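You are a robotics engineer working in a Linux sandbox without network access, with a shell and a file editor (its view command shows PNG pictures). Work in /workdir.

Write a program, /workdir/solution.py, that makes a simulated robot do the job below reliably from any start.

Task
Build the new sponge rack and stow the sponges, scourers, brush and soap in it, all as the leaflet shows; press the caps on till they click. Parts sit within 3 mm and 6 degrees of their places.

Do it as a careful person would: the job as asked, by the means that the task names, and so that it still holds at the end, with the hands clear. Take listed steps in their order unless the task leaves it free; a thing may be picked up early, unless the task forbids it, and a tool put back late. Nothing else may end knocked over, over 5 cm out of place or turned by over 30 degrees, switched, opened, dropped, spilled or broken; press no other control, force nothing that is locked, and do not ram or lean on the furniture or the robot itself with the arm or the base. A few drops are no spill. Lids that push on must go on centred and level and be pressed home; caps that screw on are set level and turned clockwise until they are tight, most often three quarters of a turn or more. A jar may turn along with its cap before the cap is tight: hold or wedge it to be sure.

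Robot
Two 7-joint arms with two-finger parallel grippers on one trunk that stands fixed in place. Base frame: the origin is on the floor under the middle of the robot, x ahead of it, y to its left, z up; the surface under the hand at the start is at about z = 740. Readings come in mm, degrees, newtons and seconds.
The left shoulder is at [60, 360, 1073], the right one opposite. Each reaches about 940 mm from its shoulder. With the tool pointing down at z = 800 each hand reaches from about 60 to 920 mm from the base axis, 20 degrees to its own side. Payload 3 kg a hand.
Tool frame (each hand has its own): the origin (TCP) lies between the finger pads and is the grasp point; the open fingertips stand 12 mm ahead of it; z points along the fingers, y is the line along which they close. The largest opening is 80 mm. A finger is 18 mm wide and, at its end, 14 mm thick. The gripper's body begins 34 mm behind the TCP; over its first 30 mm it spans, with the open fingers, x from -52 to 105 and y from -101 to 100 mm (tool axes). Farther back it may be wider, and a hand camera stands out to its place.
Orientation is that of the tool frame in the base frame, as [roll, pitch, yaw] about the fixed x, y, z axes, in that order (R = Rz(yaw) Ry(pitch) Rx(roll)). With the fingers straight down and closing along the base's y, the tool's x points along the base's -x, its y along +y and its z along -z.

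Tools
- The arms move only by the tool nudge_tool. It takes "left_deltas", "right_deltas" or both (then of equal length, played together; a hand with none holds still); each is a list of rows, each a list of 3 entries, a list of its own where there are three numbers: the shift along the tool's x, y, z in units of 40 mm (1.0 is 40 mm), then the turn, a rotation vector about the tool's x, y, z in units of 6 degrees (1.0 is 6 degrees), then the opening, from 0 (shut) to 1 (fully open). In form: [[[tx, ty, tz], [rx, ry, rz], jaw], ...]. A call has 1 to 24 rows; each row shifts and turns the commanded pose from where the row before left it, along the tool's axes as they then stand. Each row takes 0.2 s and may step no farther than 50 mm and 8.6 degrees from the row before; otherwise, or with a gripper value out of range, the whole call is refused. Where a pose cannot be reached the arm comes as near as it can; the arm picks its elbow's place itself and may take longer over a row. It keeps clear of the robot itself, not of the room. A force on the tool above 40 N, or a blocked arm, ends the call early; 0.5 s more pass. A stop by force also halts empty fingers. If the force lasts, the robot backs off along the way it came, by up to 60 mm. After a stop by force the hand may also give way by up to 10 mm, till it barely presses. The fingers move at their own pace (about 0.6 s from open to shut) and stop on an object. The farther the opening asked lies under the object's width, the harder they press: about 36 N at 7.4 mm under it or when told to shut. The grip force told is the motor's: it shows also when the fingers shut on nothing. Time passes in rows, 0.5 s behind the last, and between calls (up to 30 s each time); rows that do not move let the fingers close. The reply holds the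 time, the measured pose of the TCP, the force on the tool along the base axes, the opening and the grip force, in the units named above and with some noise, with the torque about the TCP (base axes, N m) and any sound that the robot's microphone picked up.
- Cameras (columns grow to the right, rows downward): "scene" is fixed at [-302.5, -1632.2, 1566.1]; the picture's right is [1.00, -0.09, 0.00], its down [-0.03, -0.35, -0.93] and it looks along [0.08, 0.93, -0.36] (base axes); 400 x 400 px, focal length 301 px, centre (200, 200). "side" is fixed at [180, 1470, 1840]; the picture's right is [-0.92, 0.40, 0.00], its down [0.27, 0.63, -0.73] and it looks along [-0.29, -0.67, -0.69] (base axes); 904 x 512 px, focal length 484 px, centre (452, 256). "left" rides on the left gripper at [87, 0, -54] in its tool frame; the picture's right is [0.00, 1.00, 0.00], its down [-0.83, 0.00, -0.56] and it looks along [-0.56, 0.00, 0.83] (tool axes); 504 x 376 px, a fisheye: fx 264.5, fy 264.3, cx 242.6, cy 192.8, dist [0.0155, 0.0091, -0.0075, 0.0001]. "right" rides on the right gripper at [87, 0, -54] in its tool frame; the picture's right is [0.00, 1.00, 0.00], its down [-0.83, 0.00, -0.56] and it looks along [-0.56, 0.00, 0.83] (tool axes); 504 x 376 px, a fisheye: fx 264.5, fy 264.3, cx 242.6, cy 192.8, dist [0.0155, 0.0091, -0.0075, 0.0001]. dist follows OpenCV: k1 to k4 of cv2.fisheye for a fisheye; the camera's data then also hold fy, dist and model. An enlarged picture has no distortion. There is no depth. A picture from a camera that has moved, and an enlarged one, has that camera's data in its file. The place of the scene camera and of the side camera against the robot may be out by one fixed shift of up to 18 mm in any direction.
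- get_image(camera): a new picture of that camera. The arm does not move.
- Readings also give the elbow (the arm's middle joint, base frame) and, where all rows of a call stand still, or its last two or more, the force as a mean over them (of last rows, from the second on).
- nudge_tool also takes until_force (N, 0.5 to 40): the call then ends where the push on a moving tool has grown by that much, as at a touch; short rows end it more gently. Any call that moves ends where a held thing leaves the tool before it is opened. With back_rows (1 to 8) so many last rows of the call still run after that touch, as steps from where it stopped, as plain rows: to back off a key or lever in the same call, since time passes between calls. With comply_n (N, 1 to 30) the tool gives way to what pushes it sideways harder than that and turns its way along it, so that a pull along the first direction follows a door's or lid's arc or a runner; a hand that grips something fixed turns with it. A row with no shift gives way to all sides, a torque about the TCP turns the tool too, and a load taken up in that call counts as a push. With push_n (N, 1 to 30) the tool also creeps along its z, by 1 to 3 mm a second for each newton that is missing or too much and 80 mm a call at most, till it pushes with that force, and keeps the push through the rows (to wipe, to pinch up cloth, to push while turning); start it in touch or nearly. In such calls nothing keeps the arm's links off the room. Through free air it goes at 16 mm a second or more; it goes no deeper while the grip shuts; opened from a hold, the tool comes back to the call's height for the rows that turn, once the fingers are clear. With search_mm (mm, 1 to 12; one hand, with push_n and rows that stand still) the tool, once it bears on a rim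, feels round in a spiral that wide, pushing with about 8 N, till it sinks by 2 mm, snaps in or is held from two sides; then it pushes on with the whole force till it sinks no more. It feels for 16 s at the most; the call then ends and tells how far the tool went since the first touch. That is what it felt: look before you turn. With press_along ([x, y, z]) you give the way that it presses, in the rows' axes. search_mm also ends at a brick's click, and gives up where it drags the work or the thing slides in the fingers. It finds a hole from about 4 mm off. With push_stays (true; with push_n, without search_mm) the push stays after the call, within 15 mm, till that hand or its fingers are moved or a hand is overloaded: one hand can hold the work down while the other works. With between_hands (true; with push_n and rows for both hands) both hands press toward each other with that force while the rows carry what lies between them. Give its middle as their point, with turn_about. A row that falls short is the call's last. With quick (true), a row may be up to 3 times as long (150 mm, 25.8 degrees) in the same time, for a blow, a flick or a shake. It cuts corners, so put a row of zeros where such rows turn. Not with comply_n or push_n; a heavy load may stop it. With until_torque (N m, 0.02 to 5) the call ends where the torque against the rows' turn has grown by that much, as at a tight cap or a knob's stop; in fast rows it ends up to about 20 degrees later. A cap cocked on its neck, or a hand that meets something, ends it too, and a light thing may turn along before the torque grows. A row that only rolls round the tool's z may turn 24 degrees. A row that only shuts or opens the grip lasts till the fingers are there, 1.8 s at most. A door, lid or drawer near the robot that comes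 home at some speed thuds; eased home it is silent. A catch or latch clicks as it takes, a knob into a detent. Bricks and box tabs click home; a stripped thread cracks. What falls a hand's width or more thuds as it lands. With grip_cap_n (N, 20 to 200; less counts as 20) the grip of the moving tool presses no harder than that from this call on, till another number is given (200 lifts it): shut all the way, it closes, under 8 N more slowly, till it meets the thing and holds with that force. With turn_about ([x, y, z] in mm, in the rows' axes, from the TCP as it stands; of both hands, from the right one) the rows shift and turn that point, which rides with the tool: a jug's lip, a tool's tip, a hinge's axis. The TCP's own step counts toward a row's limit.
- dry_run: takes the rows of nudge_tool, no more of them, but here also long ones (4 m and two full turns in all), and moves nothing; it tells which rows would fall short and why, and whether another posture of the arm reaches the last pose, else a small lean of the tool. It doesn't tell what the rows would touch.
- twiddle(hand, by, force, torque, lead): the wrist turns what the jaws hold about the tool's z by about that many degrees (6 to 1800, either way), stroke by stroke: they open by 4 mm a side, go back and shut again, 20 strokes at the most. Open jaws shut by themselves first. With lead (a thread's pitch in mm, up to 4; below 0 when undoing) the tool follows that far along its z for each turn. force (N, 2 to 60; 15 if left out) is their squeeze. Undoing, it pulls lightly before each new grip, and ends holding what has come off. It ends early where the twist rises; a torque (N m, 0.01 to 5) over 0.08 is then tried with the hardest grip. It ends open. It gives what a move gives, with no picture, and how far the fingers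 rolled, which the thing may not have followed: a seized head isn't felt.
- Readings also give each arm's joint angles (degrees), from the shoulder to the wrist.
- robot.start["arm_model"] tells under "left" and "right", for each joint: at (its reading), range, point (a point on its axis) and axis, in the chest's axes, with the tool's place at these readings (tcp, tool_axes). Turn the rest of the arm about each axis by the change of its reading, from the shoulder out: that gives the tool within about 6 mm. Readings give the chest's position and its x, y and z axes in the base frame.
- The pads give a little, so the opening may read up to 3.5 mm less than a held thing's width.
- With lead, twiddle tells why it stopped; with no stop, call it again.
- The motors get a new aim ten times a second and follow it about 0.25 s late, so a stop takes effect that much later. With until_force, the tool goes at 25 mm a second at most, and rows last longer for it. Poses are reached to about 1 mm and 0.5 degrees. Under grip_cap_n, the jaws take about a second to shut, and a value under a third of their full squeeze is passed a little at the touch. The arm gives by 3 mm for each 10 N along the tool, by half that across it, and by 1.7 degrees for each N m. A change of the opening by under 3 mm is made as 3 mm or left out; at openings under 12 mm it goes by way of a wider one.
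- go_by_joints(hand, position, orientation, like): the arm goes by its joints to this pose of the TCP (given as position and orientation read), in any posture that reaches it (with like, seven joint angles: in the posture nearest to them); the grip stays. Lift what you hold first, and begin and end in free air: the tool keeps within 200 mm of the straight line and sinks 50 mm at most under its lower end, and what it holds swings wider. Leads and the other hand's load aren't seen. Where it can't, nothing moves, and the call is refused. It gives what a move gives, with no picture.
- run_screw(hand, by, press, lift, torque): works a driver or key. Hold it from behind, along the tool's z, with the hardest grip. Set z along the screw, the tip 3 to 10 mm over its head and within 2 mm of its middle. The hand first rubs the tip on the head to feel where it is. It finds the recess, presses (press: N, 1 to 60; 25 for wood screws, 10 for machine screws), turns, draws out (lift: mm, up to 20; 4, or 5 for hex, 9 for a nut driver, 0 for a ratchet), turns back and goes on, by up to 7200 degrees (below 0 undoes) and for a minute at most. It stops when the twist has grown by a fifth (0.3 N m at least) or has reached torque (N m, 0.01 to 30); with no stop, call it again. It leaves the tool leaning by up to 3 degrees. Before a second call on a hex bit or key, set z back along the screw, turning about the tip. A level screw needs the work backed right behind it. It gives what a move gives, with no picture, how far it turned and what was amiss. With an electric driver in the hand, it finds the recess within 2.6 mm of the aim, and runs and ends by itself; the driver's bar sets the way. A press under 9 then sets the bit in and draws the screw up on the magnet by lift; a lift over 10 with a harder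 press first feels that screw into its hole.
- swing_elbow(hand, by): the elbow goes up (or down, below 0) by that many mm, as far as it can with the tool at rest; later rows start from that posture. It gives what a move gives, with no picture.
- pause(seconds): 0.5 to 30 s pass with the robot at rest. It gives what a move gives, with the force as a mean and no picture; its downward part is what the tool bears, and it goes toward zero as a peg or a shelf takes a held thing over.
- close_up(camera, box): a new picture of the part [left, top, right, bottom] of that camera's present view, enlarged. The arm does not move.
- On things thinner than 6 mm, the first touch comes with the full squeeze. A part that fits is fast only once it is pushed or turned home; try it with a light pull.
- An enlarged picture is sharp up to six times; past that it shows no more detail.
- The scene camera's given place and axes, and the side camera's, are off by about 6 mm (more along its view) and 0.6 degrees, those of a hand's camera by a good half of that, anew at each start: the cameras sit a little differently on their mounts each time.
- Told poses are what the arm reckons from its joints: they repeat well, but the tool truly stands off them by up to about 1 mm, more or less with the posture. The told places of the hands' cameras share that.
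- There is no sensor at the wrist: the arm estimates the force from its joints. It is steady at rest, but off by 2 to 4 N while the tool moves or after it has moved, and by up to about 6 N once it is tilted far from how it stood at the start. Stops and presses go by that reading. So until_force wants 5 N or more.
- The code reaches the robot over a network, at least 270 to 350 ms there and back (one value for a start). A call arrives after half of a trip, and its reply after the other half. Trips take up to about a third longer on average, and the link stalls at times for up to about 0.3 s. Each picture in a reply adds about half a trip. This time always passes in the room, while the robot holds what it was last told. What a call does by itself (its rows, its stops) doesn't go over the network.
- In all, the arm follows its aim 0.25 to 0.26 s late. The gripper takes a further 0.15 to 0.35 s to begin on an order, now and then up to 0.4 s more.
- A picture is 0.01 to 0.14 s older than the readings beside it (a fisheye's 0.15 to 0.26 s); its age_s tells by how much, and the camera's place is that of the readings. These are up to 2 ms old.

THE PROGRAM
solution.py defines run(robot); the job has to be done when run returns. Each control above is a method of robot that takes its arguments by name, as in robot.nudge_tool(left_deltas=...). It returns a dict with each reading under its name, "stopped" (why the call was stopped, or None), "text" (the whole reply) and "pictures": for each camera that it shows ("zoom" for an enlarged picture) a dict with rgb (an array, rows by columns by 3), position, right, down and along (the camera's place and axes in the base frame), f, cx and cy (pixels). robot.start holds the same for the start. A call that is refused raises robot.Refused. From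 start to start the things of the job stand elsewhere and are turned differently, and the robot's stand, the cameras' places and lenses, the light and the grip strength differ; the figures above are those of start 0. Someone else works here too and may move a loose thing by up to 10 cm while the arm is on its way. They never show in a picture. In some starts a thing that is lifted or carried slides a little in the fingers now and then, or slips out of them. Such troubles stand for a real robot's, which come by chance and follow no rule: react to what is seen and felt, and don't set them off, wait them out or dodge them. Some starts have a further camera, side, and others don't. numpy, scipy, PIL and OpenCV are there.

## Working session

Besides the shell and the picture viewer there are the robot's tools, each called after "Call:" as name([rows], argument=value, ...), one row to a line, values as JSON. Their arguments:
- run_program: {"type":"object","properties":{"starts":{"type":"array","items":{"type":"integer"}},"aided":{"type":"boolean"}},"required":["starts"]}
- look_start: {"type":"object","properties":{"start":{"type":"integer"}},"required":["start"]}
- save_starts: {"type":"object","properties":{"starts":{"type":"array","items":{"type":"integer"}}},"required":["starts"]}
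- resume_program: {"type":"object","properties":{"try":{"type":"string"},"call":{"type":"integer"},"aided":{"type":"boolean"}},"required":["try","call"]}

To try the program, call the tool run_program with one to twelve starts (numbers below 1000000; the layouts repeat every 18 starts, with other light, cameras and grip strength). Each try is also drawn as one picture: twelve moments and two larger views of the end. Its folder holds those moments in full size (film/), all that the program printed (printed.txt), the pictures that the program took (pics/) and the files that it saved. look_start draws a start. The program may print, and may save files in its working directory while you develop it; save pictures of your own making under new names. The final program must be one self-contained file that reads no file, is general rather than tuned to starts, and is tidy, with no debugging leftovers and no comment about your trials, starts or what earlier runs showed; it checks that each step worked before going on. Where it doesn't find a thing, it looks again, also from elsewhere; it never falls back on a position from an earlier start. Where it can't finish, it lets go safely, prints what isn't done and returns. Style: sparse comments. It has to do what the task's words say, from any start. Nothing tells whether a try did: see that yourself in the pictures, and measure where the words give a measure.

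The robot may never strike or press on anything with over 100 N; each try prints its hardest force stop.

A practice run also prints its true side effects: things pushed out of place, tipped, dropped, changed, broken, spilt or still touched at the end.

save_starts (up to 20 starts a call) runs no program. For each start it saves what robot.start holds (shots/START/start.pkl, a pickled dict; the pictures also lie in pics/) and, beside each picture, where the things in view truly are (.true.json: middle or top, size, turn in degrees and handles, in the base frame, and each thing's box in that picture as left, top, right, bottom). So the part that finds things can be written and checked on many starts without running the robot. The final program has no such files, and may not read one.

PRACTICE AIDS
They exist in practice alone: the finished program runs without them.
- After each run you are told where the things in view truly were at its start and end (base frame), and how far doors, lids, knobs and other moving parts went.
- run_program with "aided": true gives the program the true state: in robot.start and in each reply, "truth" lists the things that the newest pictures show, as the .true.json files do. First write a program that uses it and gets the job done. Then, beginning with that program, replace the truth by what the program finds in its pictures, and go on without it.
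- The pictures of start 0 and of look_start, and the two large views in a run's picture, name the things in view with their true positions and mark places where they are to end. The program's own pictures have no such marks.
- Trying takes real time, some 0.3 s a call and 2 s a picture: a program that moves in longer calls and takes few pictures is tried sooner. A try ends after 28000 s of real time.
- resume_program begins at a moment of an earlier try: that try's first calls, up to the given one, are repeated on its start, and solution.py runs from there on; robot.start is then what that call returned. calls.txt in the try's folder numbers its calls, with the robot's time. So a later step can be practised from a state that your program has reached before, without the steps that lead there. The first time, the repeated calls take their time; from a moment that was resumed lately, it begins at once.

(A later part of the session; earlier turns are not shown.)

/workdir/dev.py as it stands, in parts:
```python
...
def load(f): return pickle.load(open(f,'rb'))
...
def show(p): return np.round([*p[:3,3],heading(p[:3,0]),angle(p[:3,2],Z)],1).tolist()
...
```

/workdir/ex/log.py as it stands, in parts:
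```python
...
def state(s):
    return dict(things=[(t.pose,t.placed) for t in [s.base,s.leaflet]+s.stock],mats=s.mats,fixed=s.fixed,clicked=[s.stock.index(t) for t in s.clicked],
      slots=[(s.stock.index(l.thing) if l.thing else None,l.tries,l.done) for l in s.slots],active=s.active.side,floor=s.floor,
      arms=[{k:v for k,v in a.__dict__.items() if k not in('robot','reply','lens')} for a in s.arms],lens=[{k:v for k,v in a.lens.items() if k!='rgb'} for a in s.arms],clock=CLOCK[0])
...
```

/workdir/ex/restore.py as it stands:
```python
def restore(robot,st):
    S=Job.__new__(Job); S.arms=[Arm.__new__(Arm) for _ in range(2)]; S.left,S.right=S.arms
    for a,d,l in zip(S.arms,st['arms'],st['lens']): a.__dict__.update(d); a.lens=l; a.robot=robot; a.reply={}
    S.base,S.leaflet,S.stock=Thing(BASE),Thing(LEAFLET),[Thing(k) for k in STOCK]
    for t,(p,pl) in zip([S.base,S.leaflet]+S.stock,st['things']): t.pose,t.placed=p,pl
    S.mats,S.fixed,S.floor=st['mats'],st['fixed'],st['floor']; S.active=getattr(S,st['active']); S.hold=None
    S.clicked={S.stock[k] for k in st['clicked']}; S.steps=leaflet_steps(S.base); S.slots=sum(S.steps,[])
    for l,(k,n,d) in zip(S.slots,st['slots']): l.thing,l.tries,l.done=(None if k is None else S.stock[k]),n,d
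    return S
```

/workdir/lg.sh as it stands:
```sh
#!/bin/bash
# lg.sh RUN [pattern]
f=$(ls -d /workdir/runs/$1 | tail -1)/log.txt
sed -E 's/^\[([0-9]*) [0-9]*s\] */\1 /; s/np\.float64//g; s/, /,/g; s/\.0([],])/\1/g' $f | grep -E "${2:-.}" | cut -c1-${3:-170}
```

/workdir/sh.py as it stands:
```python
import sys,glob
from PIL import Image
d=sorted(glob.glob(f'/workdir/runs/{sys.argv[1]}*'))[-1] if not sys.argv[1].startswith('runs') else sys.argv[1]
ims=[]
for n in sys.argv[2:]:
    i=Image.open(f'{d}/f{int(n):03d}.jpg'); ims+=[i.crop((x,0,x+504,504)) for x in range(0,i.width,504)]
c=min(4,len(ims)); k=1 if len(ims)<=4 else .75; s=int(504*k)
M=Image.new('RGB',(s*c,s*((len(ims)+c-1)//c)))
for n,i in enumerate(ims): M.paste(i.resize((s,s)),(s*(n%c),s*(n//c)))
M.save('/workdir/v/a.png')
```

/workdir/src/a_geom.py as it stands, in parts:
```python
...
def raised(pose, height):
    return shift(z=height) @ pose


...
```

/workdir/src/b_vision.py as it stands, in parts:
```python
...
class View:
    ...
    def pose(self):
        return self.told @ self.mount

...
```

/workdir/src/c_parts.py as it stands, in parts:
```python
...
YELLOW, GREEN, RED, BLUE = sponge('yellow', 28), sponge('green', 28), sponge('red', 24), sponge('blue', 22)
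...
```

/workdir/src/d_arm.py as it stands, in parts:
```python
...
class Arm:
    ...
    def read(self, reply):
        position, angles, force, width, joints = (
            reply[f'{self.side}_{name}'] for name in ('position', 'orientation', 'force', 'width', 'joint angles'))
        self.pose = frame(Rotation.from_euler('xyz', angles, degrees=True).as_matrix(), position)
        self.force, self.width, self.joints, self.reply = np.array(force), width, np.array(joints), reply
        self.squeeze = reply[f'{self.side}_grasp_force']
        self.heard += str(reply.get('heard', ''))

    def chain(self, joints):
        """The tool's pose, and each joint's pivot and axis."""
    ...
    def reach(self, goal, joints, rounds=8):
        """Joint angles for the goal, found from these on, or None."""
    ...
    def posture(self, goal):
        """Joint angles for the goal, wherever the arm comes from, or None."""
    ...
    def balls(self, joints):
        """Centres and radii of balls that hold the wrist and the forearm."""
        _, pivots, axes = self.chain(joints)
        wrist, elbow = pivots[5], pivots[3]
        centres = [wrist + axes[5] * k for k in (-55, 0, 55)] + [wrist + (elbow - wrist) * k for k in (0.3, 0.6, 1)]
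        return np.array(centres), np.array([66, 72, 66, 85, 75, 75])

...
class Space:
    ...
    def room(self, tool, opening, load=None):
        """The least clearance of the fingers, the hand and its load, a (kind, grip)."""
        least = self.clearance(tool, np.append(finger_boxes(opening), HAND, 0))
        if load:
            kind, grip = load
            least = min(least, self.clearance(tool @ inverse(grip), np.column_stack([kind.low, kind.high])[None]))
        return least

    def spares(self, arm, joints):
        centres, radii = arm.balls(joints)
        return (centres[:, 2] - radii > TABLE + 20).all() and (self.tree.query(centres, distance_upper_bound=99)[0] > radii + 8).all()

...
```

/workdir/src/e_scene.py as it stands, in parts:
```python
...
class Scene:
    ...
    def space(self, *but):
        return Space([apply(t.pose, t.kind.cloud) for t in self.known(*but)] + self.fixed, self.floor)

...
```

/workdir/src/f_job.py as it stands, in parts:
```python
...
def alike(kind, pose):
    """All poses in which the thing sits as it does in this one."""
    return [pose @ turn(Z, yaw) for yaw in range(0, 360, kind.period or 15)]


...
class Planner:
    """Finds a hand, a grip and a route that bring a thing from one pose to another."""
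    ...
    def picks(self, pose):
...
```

```bash
cd /workdir && ./lg.sh '016_start0' '.' 170 | sed -n '/== advance/,$p' | head -130
```

```text
179 == advance drip pan 0
179 plan drip pan left  slant 10->10 yaw -91->-266 grip [-1,41,17] open 10 goal [569.2,144.6,747,-86.4,0] 0.7s
183 refine base [569.1,144.5,738.7,-86.5,0] 0.59 [-0.1,-0.1,0.1] f17
188 refine drip pan [356.7,83.3,749.2,88.7,0] 0.95 [-0.4,0,0.4] f18
188 plan drip pan left  slant 10->10 yaw -91->-266 grip [-1,41,17] open 10 goal [569.1,144.5,747,-86.5,0] 0.8s
191 refine drip pan [357.1,83.7,749.6,88.7,0] 0.96 [0.4,0.4,0.4] f19
191 refine drip pan [356.9,83.5,749.5,88.7,0] 0.95 [-0.2,-0.2,-0.1] f20
193 left in row 14 (left hand): the force on the tool changed by as much as was a  [316.3,84.3,767.5] [0.8,-1.1,1] 9.6
194 fit drip pan 0.86 [0.3,0.3,0.1] [0,0,-0.1] f21
196 picked width 2.2 35.9
197 grip drip pan [0.83] best 0.84 [-0,-0.2,0.5] [0.1,-0,-0] f22
200 grip drip pan [0.73] best 0.73 [-0,0,-0.4] [0.2,0,-0.1] f23
203 release [-1.3  0.   1.1] width 2.2 thing [568.6,144.7,746.9,-86.4,0.1]
207 == advance drip pan 1
212 refine drip pan [568.8,144.6,746,-86.1,0] 0.90 [0.2,-0,-0.9] f24
212 SITS drip pan [-0.3,0.1,-1] 0.4
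212 == advance short post 0
212 plan short post left  slant 0->0 yaw -57->-41 grip [-0,0,42] open 36 goal [560.8,278.2,747,18.5,0] 0.5s
216 refine base [569.2,144.3,739.2,-86.5,0] 0.45 [0,-0.2,0.5] f25
220 refine short post [455.6,195.4,749.4,1.2,0] 0.70 [-0.1,-0.2,0.3] f26
220 plan short post left  slant 0->0 yaw -59->-41 grip [-0,0,42] open 36 goal [560.9,278.1,747,18.5,0] 0.4s
223 refine short post [455.7,195.8,749.6,1.2,0] 0.80 [0.1,0.3,0.2] f27
223 refine short post [455.7,195.5,749.4,1.3,0] 0.73 [-0,-0.3,-0.2] f28
226 fit short post 0.59 [0.1,-0.2,0] [0,-0,0] f29
228 picked width 14.8 36.3
229 grip short post [0.75] best 0.75 [-0,-0,1.1] [-0.3,1,-0] f30
231 grip short post [0.81] best 0.81 [-0.3,-0,0.2] [0.2,0.3,0] f31
234 left in row 5 (left hand): the force on the tool changed by as much as was as  [560.4,278.2,804.6] [-2.1,-0.8,0.6] 14.8
236 grip short post [0.76] best 0.78 [0,0.1,0.1] [0.4,0.4,0] f32
239 left in row 5 (left hand): the force on the tool changed by as much as was as  [561.8,278.2,806.6] [-0.8,0.7,0.1] 14.8
241 grip short post [0.77] best 0.77 [0.1,0.1,0.1] [0.5,0.5,0] f33
244 left in row 5 (left hand): the force on the tool changed by as much as was as  [560.9,278.9,806] [-1.6,-0.7,-0.5] 14.8
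246 grip short post [0.72] best 0.78 [-0.3,-0.2,0.5] [0,-0,-0] f34
249 left in row 12 (left hand): the force on the tool changed by as much as was a  [560.3,278,788] [-0.8,-1.5,0.7] 14.8
249 release [-0.8 -1.5  0.7] width 14.8 thing [560.2,277.7,748.2,18.5,0.1]
253 == advance short post 1
257 refine short post [560.3,278.1,746.1,18.2,0] 0.65 [0.1,0.4,-2] f35
257 SITS short post [-0.6,0.1,-0.9] 0.0
257 == advance short post 0
257 plan short post left  slant 0->0 yaw -44->-41 grip [-0,0,42] open 36 goal [577.4,10.6,747,3.5,0] 0.5s
262 refine base [568.2,144.4,738.4,-86.5,0] 0.47 [-1,0.1,-0.8] f36
266 refine short post [456.6,105.3,750.2,1.6,0] 0.81 [0.6,-0.4,1] f37
266 plan short post left  slant 0->0 yaw -43->-42 grip [-0,0,42] open 29 goal [576.4,10.6,747,3.5,0] 0.5s
269 refine short post [455.4,105.6,750,1.8,0] 0.69 [-1.2,0.3,-0.2] f38
269 refine short post [456.3,105.3,749.6,2.4,0] 0.76 [0.8,-0.3,-0.4] f39
272 fit short post 0.63 [0.1,-0.1,0] [-0,0,0] f40
274 picked width 15.0 35.9
275 grip short post [0.64] best 0.72 [-0.2,0,0.7] [0.2,0.6,0] f41
277 grip short post [0.75] best 0.75 [2.6,-2.3,-0.2] [5.1,5.8,0.1] f42
280 left in row 9 (left hand): the force on the tool changed by as much as was as  [574.2,13.5,797.7] [0.5,-0.4,-0.4] 14.7
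282 grip short post [0.89] best 0.99 [-0.1,0,0.1] [-0.3,-0.6,-0] f43
285 left in row 6 (left hand): the force on the tool changed by as much as was as  [574.5,13.2,804.4] [-0.8,-0.4,-0.5] 14.7
287 grip short post [0.94] best 0.98 [-0.4,0.3,-0.4] [0.2,-0.1,-0] f44
290 left in row 9 (left hand): the force on the tool changed by as much as was as  [573.6,13.3,796.4] [0.3,-3.1,-0.2] 14.7
292 grip short post [0.98] best 0.99 [-0.2,0.1,0.3] [-0.6,-0.8,-0] f45
295 left in row 10 (left hand): the force on the tool changed by as much as was a  [573.2,13.2,797] [1.4,-1,-0.1] 14.7
297 grip short post [0.94] best 0.98 [-0.1,0.2,0.8] [-0.5,-0.7,0] f46
300 left in row 7 (left hand): the force on the tool changed by as much as was as  [574.4,12.7,804.1] [0.6,-0.5,-0.8] 14.6
301 TROUBLE in advance the short post does not go down into its place
303 release [-0.4 -2.4  1.8] width 14.6 thing [456.3,104.8,750.9,2.2,0.5]
307 == advance short post 1
307 plan short post left  slant 1->0 yaw 47->48 grip [-0,-0,42] open 36 goal [576.4,10.6,747,3.5,0] 0.5s
312 refine base [568.6,144.4,738.9,-86.5,0] 0.48 [0.4,-0,0.5] f47
316 refine short post [456.1,105.3,749.2,2.7,0] 0.73 [0,0.8,-1.7] f48
316 plan short post left  slant 0->0 yaw -42->-41 grip [-0,0,42] open 29 goal [576.8,10.6,747,3.5,0] 0.5s
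319 refine short post [455.7,105.6,750.3,2.9,0] 0.70 [-0.5,0.3,1.1] f49
319 refine short post [456,105.4,749.6,3.3,0] 0.71 [0.3,-0.3,-0.7] f50
322 fit short post 0.58 [0.1,-0.2,0] [-0,0,0] f51
324 picked width 14.8 36.2
325 grip short post [0.81] best 0.81 [-0.1,-0.2,-0.2] [-0.5,-0.9,0] f52
327 grip short post [0.8] best 0.80 [0,-0,-0.1] [-0.3,-0.8,0] f53
330 release [-1.5 -2.1  2.6] width 14.8 thing [577,10.1,746.8,3.4,0.2]
334 == advance short post 2
338 refine short post [576.1,11,745.9,3.5,0] 0.72 [-1,0.9,-0.8] f54
338 SITS short post [-0.7,0.4,-1.1] 0.0
338 == advance sponge basket 0
338 plan sponge basket left  slant 0->0 yaw 87->3 grip [0,0,26] open 22.4 goal [568.2,144.6,771,93.4,0] 0.1s
342 refine short post [560.4,278,746.2,18,0] 0.65 [0.1,-0.1,0.1] f55
346 refine short post [576.3,11.3,746.1,2.8,0] 0.71 [0.2,0.2,0.2] f56
350 refine sponge basket [480.6,395.2,750.3,176.7,0] 0.70 [-0,0,0.3] f57
350 plan sponge basket left  slant 0->0 yaw 87->3 grip [0,0,26] open 22.4 goal [568.4,144.6,771,93.4,0] 0.1s
353 refine sponge basket [480.6,394.4,751.2,176.7,0] 0.66 [-0,-0.8,0.9] f58
353 refine sponge basket [480.6,394.9,750.7,176.7,0] 0.69 [0,0.5,-0.5] f59
356 fit sponge basket 0.69 [0.1,-0.6,0.1] [0,-0,-0.1] f60
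358 picked width 2.5 35.9
359 grip sponge basket [0.47] best 0.47 [0,0.2,-0.1] [0.7,-0.3,-0.2] f61
361 grip sponge basket [0.41] best 0.44 [0.2,0.2,-0.2] [0.6,0.1,0.1] f62
364 left in row 16 (left hand): the force on the tool changed by as much as was a  [568.3,143.9,797.1] [-0.9,-0.8,0.3] 2.5
364 release [-0.9 -0.8  0.3] width 2.5 thing [568.8,144.1,772,93.3,0.2]
368 == advance sponge basket 1
373 refine sponge basket [568.5,144.7,771.3,93.2,0] 0.58 [-0.2,0.7,-0.7] f63
373 SITS sponge basket [0.2,0.1,0.3] 0.2
373 == advance yellow sponge 0
373 plan yellow sponge left  slant 0->0 yaw -88->-87 grip [0,-0,25] open 73 goal [565.3,202.7,774,93.2,0] 0.2s
377 refine sponge basket [568.7,144.6,771.4,93.2,0] 0.53 [0.2,-0.1,0.1] f64
381 refine yellow sponge [450.8,-98.5,749.9,92.8,0] 0.89 [0.9,0.2,0.4] f65
381 plan yellow sponge left  slant 0->0 yaw -87->-87 grip [0,-0,25] open 73 goal [565.4,202.6,774,93.2,0] 0.2s
384 refine yellow sponge [450.2,-97.8,751.3,92.6,0] 1.00 [-0.6,0.6,1.3] f66
384 refine yellow sponge [450.6,-98.3,750.5,92.8,0] 0.94 [0.4,-0.5,-0.8] f67
387 fit yellow sponge 1.00 [-0.6,0.1,-0.1] [-0,-0,-0.2] f68
388 left in row 3 (left hand): the held thing left the tool; the commanded pose i  [451.2,-99.3,777.3] [-0.2,0.4,0.9] 40.6
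390 picked width 40.6 3.7
391 grip yellow sponge [0.97] best 0.98 [0,-0.3,0] [0.2,0,-0.2] f69
393 grip yellow sponge [0.98] best 0.98 [-0,-0.3,-0.1] [0.8,0.1,-0.1] f70
396 release [-0.2 -0.6  1.4] width 40.8 thing [565.3,202.5,774.3,93.5,0.4]
400 == advance yellow sponge 1
404 refine yellow sponge [564.9,202.7,773.9,93.3,0] 0.84 [-0.3,0.2,-0.4] f71
404 SITS yellow sponge [-0.5,0.2,-0.1] 0.0
404 == advance red sponge 0
404 TROUBLE in plan no hand can bring the red sponge to its place
404 == advance red sponge 1
404 TROUBLE in plan no hand can bring the red sponge to its place
404 == advance red sponge 2
404 TROUBLE in plan no hand can bring the red sponge to its place
404 == advance red sponge 3
404 TROUBLE in plan no hand can bring the red sponge to its place
404 == advance red sponge 4
404 TROUBLE in plan no hand can bring the red sponge to its place
404 == advance red sponge 5
404 TROUBLE in plan no hand can bring the red sponge to its place
404 == advance red sponge 6
404 TROUBLE in plan no hand can bring the red sponge to its place
404 == advance red sponge 7
404 TROUBLE in plan no hand can bring the red sponge to its place
404 == advance red sponge 8
404 TROUBLE in plan no hand can bring the red sponge to its place
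404 FAILED Traceback (most recent call last):
  File "solution.py",line 1724,in run
    finish(S)
    ~~~~~~^^^
```

View /workdir/start0/pics/000_side.png

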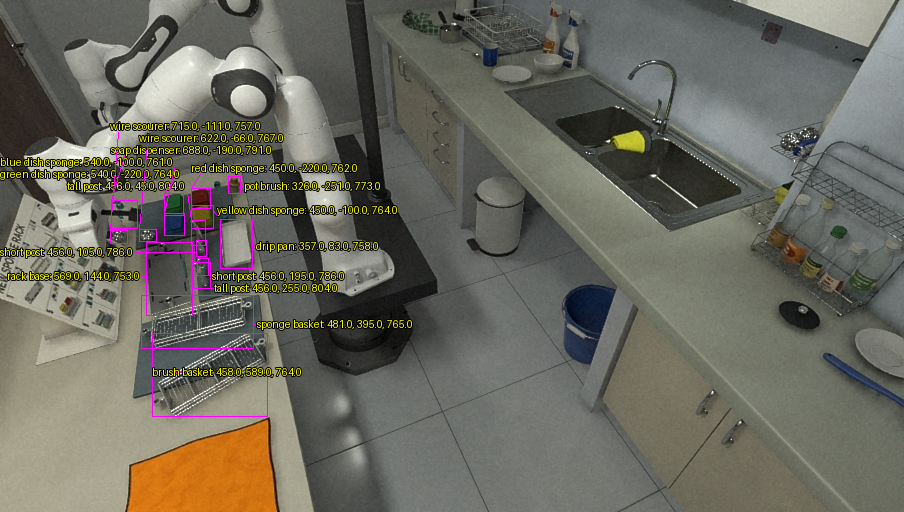

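```bash
cd /workdir && python sh.py 016_start0 31 32 41 42 43 45 46 53; ./lg.sh '016_start1' '.' 150 | sed -n '/== advance/,$p' | grep -vE "refine|fit " | head -120
```

```text
173 == advance drip pan 0
173 plan drip pan left  slant 10->10 yaw -90->-90 grip [-1,-41,17] open 10 goal [524.8,100.6,747,90.1,0] 0.9s
181 plan drip pan left  slant 0->0 yaw -90->-90 grip [0,41,20] open 15 goal [524.8,100.5,747,90.1,0] 0.9s
190 picked width 2.2 37.9
191 grip drip pan [0.7] best 0.70 [-0.5,0.2,0.6] [-0.2,-0,0.1] f22
193 grip drip pan [0.67] best 0.72 [0,-0.1,0.5] [-0.1,-0,-0.1] f23
196 left in row 4 (left hand): the force on the tool changed by as much as was as  [484.6,100.2,767.3] [-1,0.9,1.9] 2.2
196 release [-1.   0.9  1.9] width 2.2 thing [525.1,100.7,750.9,89.9,0.2]
200 == advance drip pan 1
204 SITS drip pan [0.6,0.4,-1.7] 0.2
204 == advance short post 0
204 plan short post left  slant 0->0 yaw -46->-45 grip [-0,0,42] open 36 goal [524.6,234.5,747,0.1,0] 0.5s
212 plan short post left  slant 0->0 yaw -45->-45 grip [-0,0,42] open 29 goal [525.4,234.9,747,0.1,0] 0.4s
220 picked width 14.8 38.0
221 grip short post [0.73] best 0.73 [0.1,-0.3,0.4] [0.4,-0,-0] f30
223 grip short post [0.64] best 0.67 [0.1,-0.2,0.8] [-0.2,-0.3,-0] f31
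226 left in row 6 (left hand): the force on the tool changed by as much as was as  [524.8,234.8,803.9] [0.8,-2.3,2.8] 14.8
228 grip short post [0.67] best 0.72 [-0.2,-0,-0.7] [0.4,0.2,-0] f32
231 left in row 6 (left hand): the force on the tool changed by as much as was as  [525.3,235.2,804.5] [0.3,0.4,-0.3] 14.8
233 grip short post [0.63] best 0.66 [0,0.2,-0.5] [-0.2,-0.2,0] f33
236 left in row 6 (left hand): the force on the tool changed by as much as was as  [525.9,236.7,805.9] [0.5,-3.1,2.2] 14.8
238 grip short post [0.67] best 0.69 [-0.1,-0,0.1] [0.3,0.1,-0] f34
241 release [ 1.2 -1.4  2.3] width 14.8 thing [524.3,234.5,745.4,0.1,0.2]
245 == advance short post 1
249 SITS short post [-0.6,-0.4,-2.3] 0.0
249 == advance short post 0
249 plan short post left  slant 0->0 yaw -46->-45 grip [-0,0,42] open 29 goal [525.9,-33.1,747,0.1,0] 0.5s
259 plan short post left  slant 0->0 yaw -46->-45 grip [-0,0,42] open 29 goal [526,-33.2,747,0.1,0] 0.5s
267 picked width 14.8 38.3
268 grip short post [0.77] best 0.80 [0.2,-0.4,-0.1] [-0.2,-0.4,-0] f41
270 grip short post [0.81] best 0.82 [-0.1,0,0.7] [0.4,0.1,-0] f42
273 release [-2.1 -0.2  3.5] width 14.8 thing [525.7,-34.1,745.4,0.3,0.2]
278 == advance short post 1
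282 SITS short post [-1,-0.3,-1.9] 0.0
282 == advance sponge basket 0
282 plan sponge basket left  slant 0->0 yaw -83->0 grip [0,0,26] open 22.4 goal [524.9,100.5,771,90,0] 0.1s
295 plan sponge basket left  slant 0->0 yaw -83->0 grip [0,0,26] open 22.4 goal [524.9,100.4,771,90,0] 0.1s
303 picked width 2.2 38.1
304 grip sponge basket [0.51] best 0.53 [0.5,-0.4,-0.1] [-0.2,0,0.1] f50
306 grip sponge basket [0.5] best 0.51 [-0,0.1,-0.5] [0.2,0,-0] f51
309 left in row 17 (left hand): the force on the tool changed by as much as was a  [525.2,99.6,796.9] [0.3,0.4,-0.2] 2.2
309 release [ 0.3  0.4 -0.2] width 2.2 thing [525,100.2,771.4,90.3,0.2]
313 == advance sponge basket 1
318 SITS sponge basket [0,0.4,-0] 0.2
318 == advance yellow sponge 0
318 plan yellow sponge left  slant 0->0 yaw -87->-90 grip [0,-0,25] open 73 goal [524.7,158.8,774,90.2,0] 0.2s
326 plan yellow sponge left  slant 0->0 yaw -87->-90 grip [0,-0,25] open 73 goal [525.3,158.6,774,90.2,0] 0.2s
334 picked width 41.8 3.7
335 grip yellow sponge [0.98] best 0.98 [-0.1,0.3,-0.5] [0.4,0,0.1] f58
337 grip yellow sponge [0.97] best 0.97 [0,-0.8,-8.3] [1.1,-0,-0] f59
340 release [1.1 0.4 3.6] width 41.4 thing [525.7,159,774.6,90.2,0.2]
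344 == advance yellow sponge 1
348 SITS yellow sponge [0.4,0.9,-0.6] 0.0
348 == advance red sponge 0
348 plan red sponge left  slant 0->0 yaw -102->-90 grip [0,-0,21] open 66 goal [525.6,42.6,774,90.2,0] 0.3s
356 plan red sponge left  slant 0->0 yaw -102->-90 grip [-10,-0,21] open 73 goal [525.3,42.2,774,90,0] 0.2s
365 picked width 41.4 2.1
366 grip red sponge [0.92] best 0.92 [0.2,0.5,-0.6] [0.5,-0.1,-0.1] f66
368 grip red sponge [0.94] best 0.94 [-0,-0.1,-0.5] [-0.2,-0,0] f67
371 release [-0.2  0.2  0.2] width 41.8 thing [525.4,42.9,773.3,90.3,0.1]
375 == advance red sponge 1
379 SITS red sponge [0.8,0.2,-1] 0.0
379 == advance green sponge 0
379 plan green sponge left  slant 0->0 yaw -91->-90 grip [0,-0,25] open 73 goal [525.3,158.2,802,90,0] 0.2s
388 plan green sponge left  slant 0->0 yaw -91->-90 grip [0,-0,25] open 73 goal [525,158.8,802,90.3,0] 0.2s
396 picked width 41.4 3.2
397 grip green sponge [0.97] best 0.97 [-0,1.2,-0.8] [1.2,0,0.1] f74
399 grip green sponge [0.94] best 0.97 [-0,-1,-2.1] [-0.3,0,0] f75
402 release [ 1.2 -0.4  2.4] width 41.4 thing [525.1,159.3,801.6,89.8,0.4]
406 == advance green sponge 1
410 SITS green sponge [0.9,0.1,-0.6] 0.4
410 == advance blue sponge 0
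410 plan blue sponge left  slant 0->0 yaw -94->-90 grip [-10,-0,19] open 66 goal [525.5,42.8,798,90.3,0] 0.2s
418 plan blue sponge left  slant 0->0 yaw -94->-90 grip [-10,-0,19] open 66 goal [526,42.3,798,90.1,0] 0.2s
425 left in row 3 (left hand): the held thing left the tool; the commanded pose i  [489,-158.7,769.4] [0.6,1,2.5] 38.9
427 picked width 41.4 2.7
428 grip blue sponge [0.82] best 0.82 [-0.3,-0.4,-0.7] [0.3,0.1,0.2] f82
430 grip blue sponge [0.93] best 0.95 [0,0.2,-0.1] [-0,0.1,-0.2] f83
433 release [ 0.7 -0.2  1. ] width 41.4 thing [526.3,42.4,797.5,90.3,0.1]
437 == advance blue sponge 1
441 SITS blue sponge [1.3,-0.3,-0.8] 1.0
441 == advance tall post 0
441 plan tall post left  slant 0->0 yaw -31->-30 grip [-0,0,79] open 36 goal [524.8,234.3,801,0.1,0] 0.4s
449 plan tall post left  slant 0->0 yaw -17->-15 grip [-0,0,79] open 36 goal [524.1,234,801,0.1,0] 0.4s
458 picked width 15.2 37.7
459 grip tall post [0.88] best 0.88 [-0.4,-0.3,0] [-0.5,0.3,-0] f90
461 grip tall post [0.95] best 0.99 [0.1,-0.3,0.2] [-0.1,0.3,0] f91
464 left in row 11 (left hand): the force on the tool changed by as much as was a  [524.5,234.2,879.7] [-0.1,-0.1,1.1] 14.8
464 release [-0.1 -0.1  1.1] width 14.8 thing [524,234.2,800.2,0.3,0.3]
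468 == advance tall post 1
472 SITS tall post [0.3,0.9,-1.8] 0.0
472 == advance tall post 0
472 plan tall post left  slant 0->0 yaw -47->-45 grip [-0,0,79] open 36 goal [524.9,-33.4,801,0.1,0] 0.5s
480 plan tall post left  slant 0->0 yaw -47->-45 grip [-0,0,79] open 36 goal [525,-33.9,801,0.1,0] 0.5s
489 picked width 15.9 38.2
490 grip tall post [0.73] best 0.74 [-0.2,-0.2,-0.4] [-0.2,0.1,-0] f98
492 grip tall post [0.89] best 0.91 [-0.3,0.3,1] [0.5,0.5,0] f99
495 release [-0.5  0.9  2.3] width 15.9 thing [525,-33.8,800.2,0.4,0.1]
499 == advance tall post 1
503 SITS tall post [0.4,-0,-1.9] 0.0
503 == advance brush basket 0
503 plan brush basket left  slant 0->0 yaw 79->0 grip [0,0,26] open 22.4 goal [524.9,100.5,869,90.2,0] 0.1s
514 TROUBLE in advance no clear way for the left arm
514 == advance brush basket 1
514 plan brush basket left  slant 0->0 yaw 79->0 grip [0,0,26] open 22.4 goal [525,100.5,869,90.1,0] 0.1s
514 TROUBLE in advance no clear way for the left arm
514 == advance brush basket 2
514 plan brush basket left  slant 0->0 yaw 79->0 grip [0,0,26] open 22.4 goal [525,100.5,869,90.1,0] 0.1s
514 TROUBLE in advance no clear way for the left arm
514 == advance brush basket 3
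514 plan brush basket left  slant 0->0 yaw 79->0 grip [0,0,26] open 22.4 goal [525,100.5,869,90.1,0] 0.1s
514 TROUBLE in advance no clear way for the left arm
514 == advance brush basket 4
514 plan brush basket left  slant 0->0 yaw 79->0 grip [0,0,26] open 22.4 goal [525,100.5,869,90.1,0] 0.1s
514 TROUBLE in advance no clear way for the left arm
514 == advance brush basket 5
514 plan brush basket left  slant 0->0 yaw 79->0 grip [0,0,26] open 22.4 goal [525,100.5,869,90.1,0] 0.1s
514 TROUBLE in advance no clear way for the left arm
514 == advance brush basket 6
514 plan brush basket left  slant 0->0 yaw 79->0 grip [0,0,26] open 22.4 goal [525,100.5,869,90.1,0] 0.1s
```

View /workdir/v/a.png

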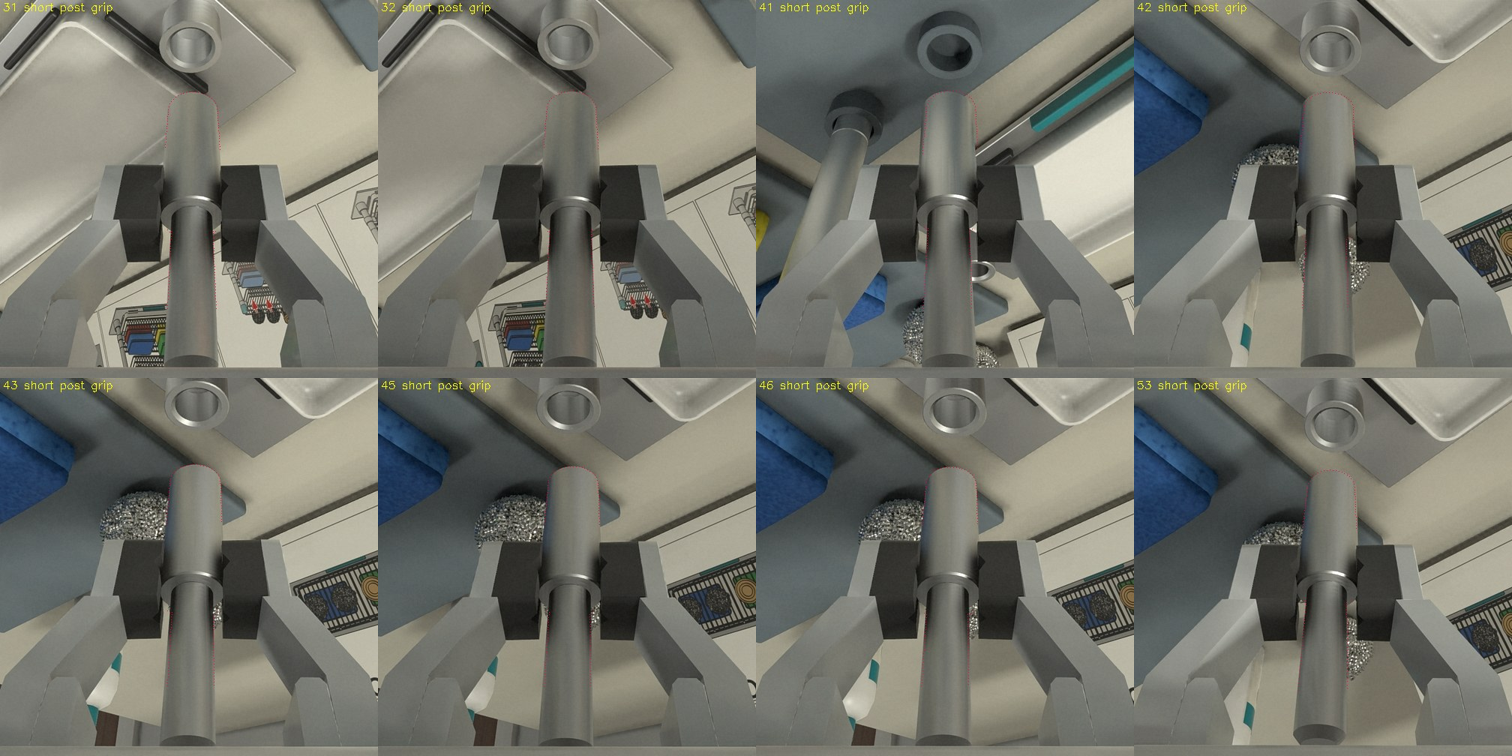

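```bash
cd /workdir && ./lg.sh '016_start1' '.' 150 | grep -E "^5(0[3-9]|1[0-3]) " ; tail -5 runs/016_start1/calls.txt | cut -c1-200; cat > t9.py <<'E'
exec(open('dev.py').read()); exec(open('ex/restore.py').read())
S=restore(None,load('runs/016_start1/state514.pkl'))
a=S.left; print(a.joints, show(a.aim), a.limits.T, a.zero)
sp=S.space(); print(sp.room(a.aim,80), sp.spares(a,a.joints), a.reach(a.aim,a.joints), a.reach(raised(a.aim,30),a.joints))
print(a.balls(a.joints), a.chain(a.joints)[0][:3,3])
S=restore(None,load('runs/016_start0/state404.pkl'))
sl=[s for s in S.slots if s.kind is RED][0]; t=[t for t in S.stock if t.kind is RED][0]
P=Planner(S,t); print(show(t.pose),show(sl.goal))
for c,g,w,o in P.picks(t.pose): print(round(c),g[:3,3].round(),o,[round(P.room(G@g,w+6),1) for G in alike(RED,sl.goal)],[P.posture(a,t.pose@g) is not None for a in S.arms])
E
python t9.py | head -50
```

```text
503 refine tall post [525.4,-34,799.1,-1.3,0] 0.93 [0.3,-0.3,-1] f100
503 SITS tall post [0.4,-0,-1.9] 0.0
503 == advance brush basket 0
503 plan brush basket left  slant 0->0 yaw 79->0 grip [0,0,26] open 22.4 goal [524.9,100.5,869,90.2,0] 0.1s
507 refine tall post [524.7,234.8,798.8,-1.7,0] 0.81 [0.3,-0.2,-0.5] f101
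511 refine tall post [525.2,-33.8,799,-1.2,0] 0.83 [-0.2,0.2,-0.1] f102
510 1022.3 s nudge_tool
511 1022.6 s close_up
512 1028.5 s nudge_tool
513 1034.0 s nudge_tool
514 1034.3 s close_up
[-152.9   25.7  135.1  147.7  -22.5   53.3  118.9] [451.1, 489.8, 1007.8, -60.0, 180.0] [[-164.  -99. -164.    6. -164.  -33. -209.]
 [ 164.   99.  164.  174.  164.  179.  119.]] [  5.32   8.6    1.22 119.36  -0.25  52.05   6.68]
25.0 True None None
(array([[ 365.01578812,  432.81800496, 1214.4609915 ],
       [ 364.12465009,  487.811281  , 1214.50737537],
       [ 363.23351207,  542.80455704, 1214.55375924],
       [ 258.2652961 ,  476.59013021, 1265.00451238],
       [ 152.40594211,  465.36897942, 1315.50164939],
       [  11.26013678,  450.40744503, 1382.83116541]]), array([66, 72, 66, 85, 75, 75])) [ 452.06065686  489.41889144 1007.53566192]
[450.6, -220.3, 749.9, 91.7, 0.0] [572.0, 86.7, 774.0, -86.8, 0.0]
0 [-0.  0. 21.] 66 [np.float64(0.1), np.float64(0.1)] [False, True]
10 [ 1.  0. 21.] 66 [np.float64(-1.4), np.float64(-1.3)] [False, True]
10 [-1.  0. 21.] 66 [np.float64(-1.3), np.float64(-1.4)] [False, True]
24 [ 1.  0. 21.] 66 [np.float64(-2.9), np.float64(-2.4)] [False, True]
30 [-1.  0. 21.] 61 [np.float64(-2.4), np.float64(-2.9)] [False, True]
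0 [ 0. -0. 21.] 66 [np.float64(0.1), np.float64(0.1)] [True, True]
10 [-1.  0. 21.] 66 [np.float64(-1.3), np.float64(-1.4)] [True, True]
10 [ 1. -0. 21.] 66 [np.float64(-1.4), np.float64(-1.3)] [True, False]
30 [-1.  0. 21.] 61 [np.float64(-2.4), np.float64(-2.9)] [True, True]
24 [ 1. -0. 21.] 66 [np.float64(-2.9), np.float64(-2.4)] [True, False]
4 [-10.   0.  21.] 66 [np.float64(0.1), np.float64(0.1)] [False, True]
16 [-9.  0. 21.] 66 [np.float64(-1.4), np.float64(-1.2)] [False, True]
16 [-11.   0.  21.] 66 [np.float64(-1.0), np.float64(-1.3)] [False, True]
31 [-9.  0. 21.] 66 [np.float64(-2.6), np.float64(-3.0)] [False, True]
34 [-11.   0.  21.] 61 [np.float64(-1.8), np.float64(-2.3)] [False, True]
4 [-10.  -0.  21.] 66 [np.float64(0.1), np.float64(0.1)] [True, True]
16 [-11.   0.  21.] 66 [np.float64(-1.0), np.float64(-1.3)] [True, True]
16 [-9. -0. 21.] 66 [np.float64(-1.4), np.float64(-1.2)] [True, False]
34 [-11.   0.  21.] 61 [np.float64(-1.8), np.float64(-3.4)] [True, True]
31 [-9. -0. 21.] 66 [np.float64(-5.8), np.float64(-3.0)] [True, False]
8 [10.  0. 21.] 66 [np.float64(0.1), np.float64(0.1)] [False, True]
20 [11.  0. 21.] 66 [np.float64(-1.3), np.float64(-1.0)] [False, True]
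20 [ 9.  0. 21.] 66 [np.float64(-1.2), np.float64(-1.4)] [False, True]
30 [11.  0. 21.] 66 [np.float64(-3.4), np.float64(-1.8)] [False, True]
38 [ 9.  0. 21.] 61 [np.float64(-3.0), np.float64(-5.8)] [False, True]
8 [10. -0. 21.] 66 [np.float64(0.1), np.float64(0.1)] [True, True]
20 [ 9.  0. 21.] 66 [np.float64(-1.2), np.float64(-1.4)] [True, True]
20 [11. -0. 21.] 66 [np.float64(-1.3), np.float64(-1.0)] [True, False]
38 [ 9.  0. 21.] 61 [np.float64(-3.0), np.float64(-2.6)] [True, True]
30 [11. -0. 21.] 66 [np.float64(-2.3), np.float64(-1.8)] [True, False]
```

```bash
cd /workdir && cat > t9.py <<'E'
exec(open('dev.py').read()); exec(open('ex/restore.py').read())
import re
for r in '016_start0','016_start1':
  for f in sorted(glob.glob(f'runs/{r}/state*.pkl'),key=lambda f:int(re.findall(r'state(\d+)',f)[0])):
    S=restore(None,load(f)); a=S.left; p=a.posture(a.aim)
    print(f[-7:-4],a.joints.round(), None if p is None else p.round(), a.aim[:3,3].round(), S.right.joints.round())
E
python t9.py
```

```text
179 [ -3.  -9.  27. 156.  34.  23. -66.] [ 23.  -8.   0. 157.  26.  21. -60.] [457. 194. 924.] [-56. -34.  14. 146.   9.  68.  -8.]
207 [ 23.  28.  -2. 121.  21.  29.  96.] [ 14.  28.   7. 121.  13.  28. 102.] [610. 147. 829.] [-56. -34.  14. 146.   9.  68.  -8.]
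212 [   5.   22.   17.  101.   -1.   72. -159.] [  17.   21.    3.  101.    4.   72. -162.] [614. 145. 983.] [-56. -34.  14. 146.   9.  68.  -8.]
253 [  2.  15.   7. 138.  -4.  26. -29.] [  7.  15.   2. 138.  -0.  26. -32.] [560. 277. 853.] [-56. -34.  14. 146.   9.  68.  -8.]
257 [ 13.   5.  -2. 138. -25.  35.  92.] [ 10.   5.   2. 138. -25.  35.  92.] [561. 280. 926.] [-56. -34.  14. 146.   9.  68.  -8.]
307 [  9.  10.  22. 147.  -9.  18.  -4.] [ 27.   9.   5. 147.   1.  18. -12.] [455. 108. 855.] [-56. -34.  14. 146.   9.  68.  -8.]
334 [ 10.  34.  26. 108. -20.  44.   5.] [ 30.  31.   4. 109.  -3.  42.  -5.] [578.  11. 853.] [-56. -34.  14. 146.   9.  68.  -8.]
338 [ 20.  25.  15. 110.  -8.  46.  69.] [ 30.  25.   4. 110.  -2.  45.  66.] [578.  10. 905.] [-56. -34.  14. 146.   9.  68.  -8.]
368 [ 36.  20. -13. 127.   9.  34.  20.] [ 20.  20.   3. 127.  -1.  34.  27.] [568. 144. 862.] [-56. -34.  14. 146.   9.  68.  -8.]
373 [ 35.  -0. -18. 125.   0.  55. -73.] [ 14.   0.   3. 125.  -0.  55. -73.] [ 569.  203. 1030.] [-56. -34.  14. 146.   9.  68.  -8.]
400 [ 47.  18. -29. 132.  18.  33. -82.] [ 14.  16.   3. 132.   0.  31. -69.] [565. 202. 866.] [-56. -34.  14. 146.   9.  68.  -8.]
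404 [ 61.   3. -43. 142.  -7.  22.  24.] [ 15.   2.   3. 141. -12.  22.  28.] [559. 203. 945.] [-56. -34.  14. 146.   9.  68.  -8.]
173 [ -1.  -5.  45. 152.  25.  18. -38.] [ 38.  -4.   5. 153.  16.  17. -32.] [405.  50. 927.] [-79. -40.  33. 145.  22.  71. -20.]
200 [-20.  27.  48. 135. -39.  32. -31.] [ 28.  17.   3. 138.  -3.  26. -56.] [485. 100. 832.] [-79. -40.  33. 145.  22.  71. -20.]
204 [ -35.   39.   71.  106.  -29.   76. -133.] [  22.   17.    3.  107.    6.   70. -157.] [571. 101. 987.] [-79. -40.  33. 145.  22.  71. -20.]
245 [-107.  -22.  126.  139.   36.   33.  -56.] [ 12.  12.   2. 141.   1.  26. -31.] [525. 236. 852.] [-79. -40.  33. 145.  22.  71. -20.]
249 [-112.   -8.  128.  141.   10.   35. -142.] [  13.    5.    2.  141.   -0.   34. -135.] [524. 234. 903.] [-79. -40.  33. 145.  22.  71. -20.]
278 [-99. -37. 137. 113.  37.  44. -29.] [ 37.  28.   3. 115.  -2.  37.  -4.] [526. -32. 852.] [-79. -40.  33. 145.  22.  71. -20.]
282 [-86. -40. 121. 111.  43.  54.  43.] [ 37.  23.   4. 114.  -2.  43.  72.] [526. -34. 903.] [-79. -40.  33. 145.  22.  71. -20.]
313 [-12.  23.  40. 130. -25.  35.  47.] [ 26.  17.   3. 131.  -1.  32.  30.] [525. 100. 862.] [-79. -40.  33. 145.  22.  71. -20.]
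318 [ -7.  -5.  30. 130.   3.  54. -69.] [ 21.  -4.   3. 130.   0.  54. -67.] [ 525.  159. 1029.] [-79. -40.  33. 145.  22.  71. -20.]
344 [ 12.  12.  10. 137.  -2.  30. -66.] [ 20.  12.   3. 137.   2.  30. -68.] [525. 160. 871.] [-79. -40.  33. 145.  22.  71. -20.]
348 [   6.   11.   16.  122.    3.   61. -160.] [  19.   11.    3.  122.    6.   61. -162.] [532. 159. 945.] [-79. -40.  33. 145.  22.  71. -20.]
375 [  7.  25.  28. 123. -19.  36. -42.] [ 32.  22.   3. 124.  -2.  34. -53.] [525.  34. 858.] [-79. -40.  33. 145.  22.  71. -20.]
379 [ -12.   27.   48.  110.  -13.   64. -138.] [  28.   19.    4.  111.    7.   63. -152.] [531.  43. 942.] [-79. -40.  33. 145.  22.  71. -20.]
406 [-53.  40.  76. 132. -52.  51. -31.] [ 21.   9.   3. 136.   0.  34. -67.] [525. 158. 894.] [-79. -40.  33. 145.  22.  71. -20.]
410 [ -54.   59.   90.  117.  -49.   84. -122.] [  19.    8.    3.  121.    6.   65. -162.] [531. 159. 972.] [-79. -40.  33. 145.  22.  71. -20.]
437 [-26.  40.  63. 120. -48.  50. -24.] [ 32.  19.   3. 124.  -2.  37. -54.] [526.  33. 882.] [-79. -40.  33. 145.  22.  71. -20.]
441 [ -34.   56.   82.  107.  -45.   81. -117.] [  28.   17.    4.  110.    7.   66. -152.] [532.  42. 965.] [-79. -40.  33. 145.  22.  71. -20.]
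468 [-58.  -2.  74. 140.   1.  40.  -0.] [ 14.  -0.   2. 140.  -1.  41.   2.] [524. 233. 945.] [-79. -40.  33. 145.  22.  71. -20.]
472 [-30. -11.  39. 138.  28.  52. -99.] [  9.  -9.   2. 138.  20.  49. -93.] [ 524.  242. 1015.] [-79. -40.  33. 145.  22.  71. -20.]
499 [-12.  32.  57. 112. -34.  54.  18.] [ 37.  19.   4. 114.  -2.  47.  -3.] [525. -33. 941.] [-79. -40.  33. 145.  22.  71. -20.]
503 [-27.  52.  82. 101. -38.  75. -87.] [  32.   17.    4.  103.   13.   66. -120.] [ 532.  -30. 1015.] [-79. -40.  33. 145.  22.  71. -20.]
514 [-153.   26.  135.  148.  -22.   53.  119.] [-17. -19.  -1. 149.  -1.  50. 102.] [ 451.  490. 1008.] [-79. -40.  33. 145.  22.  71. -20.]
```

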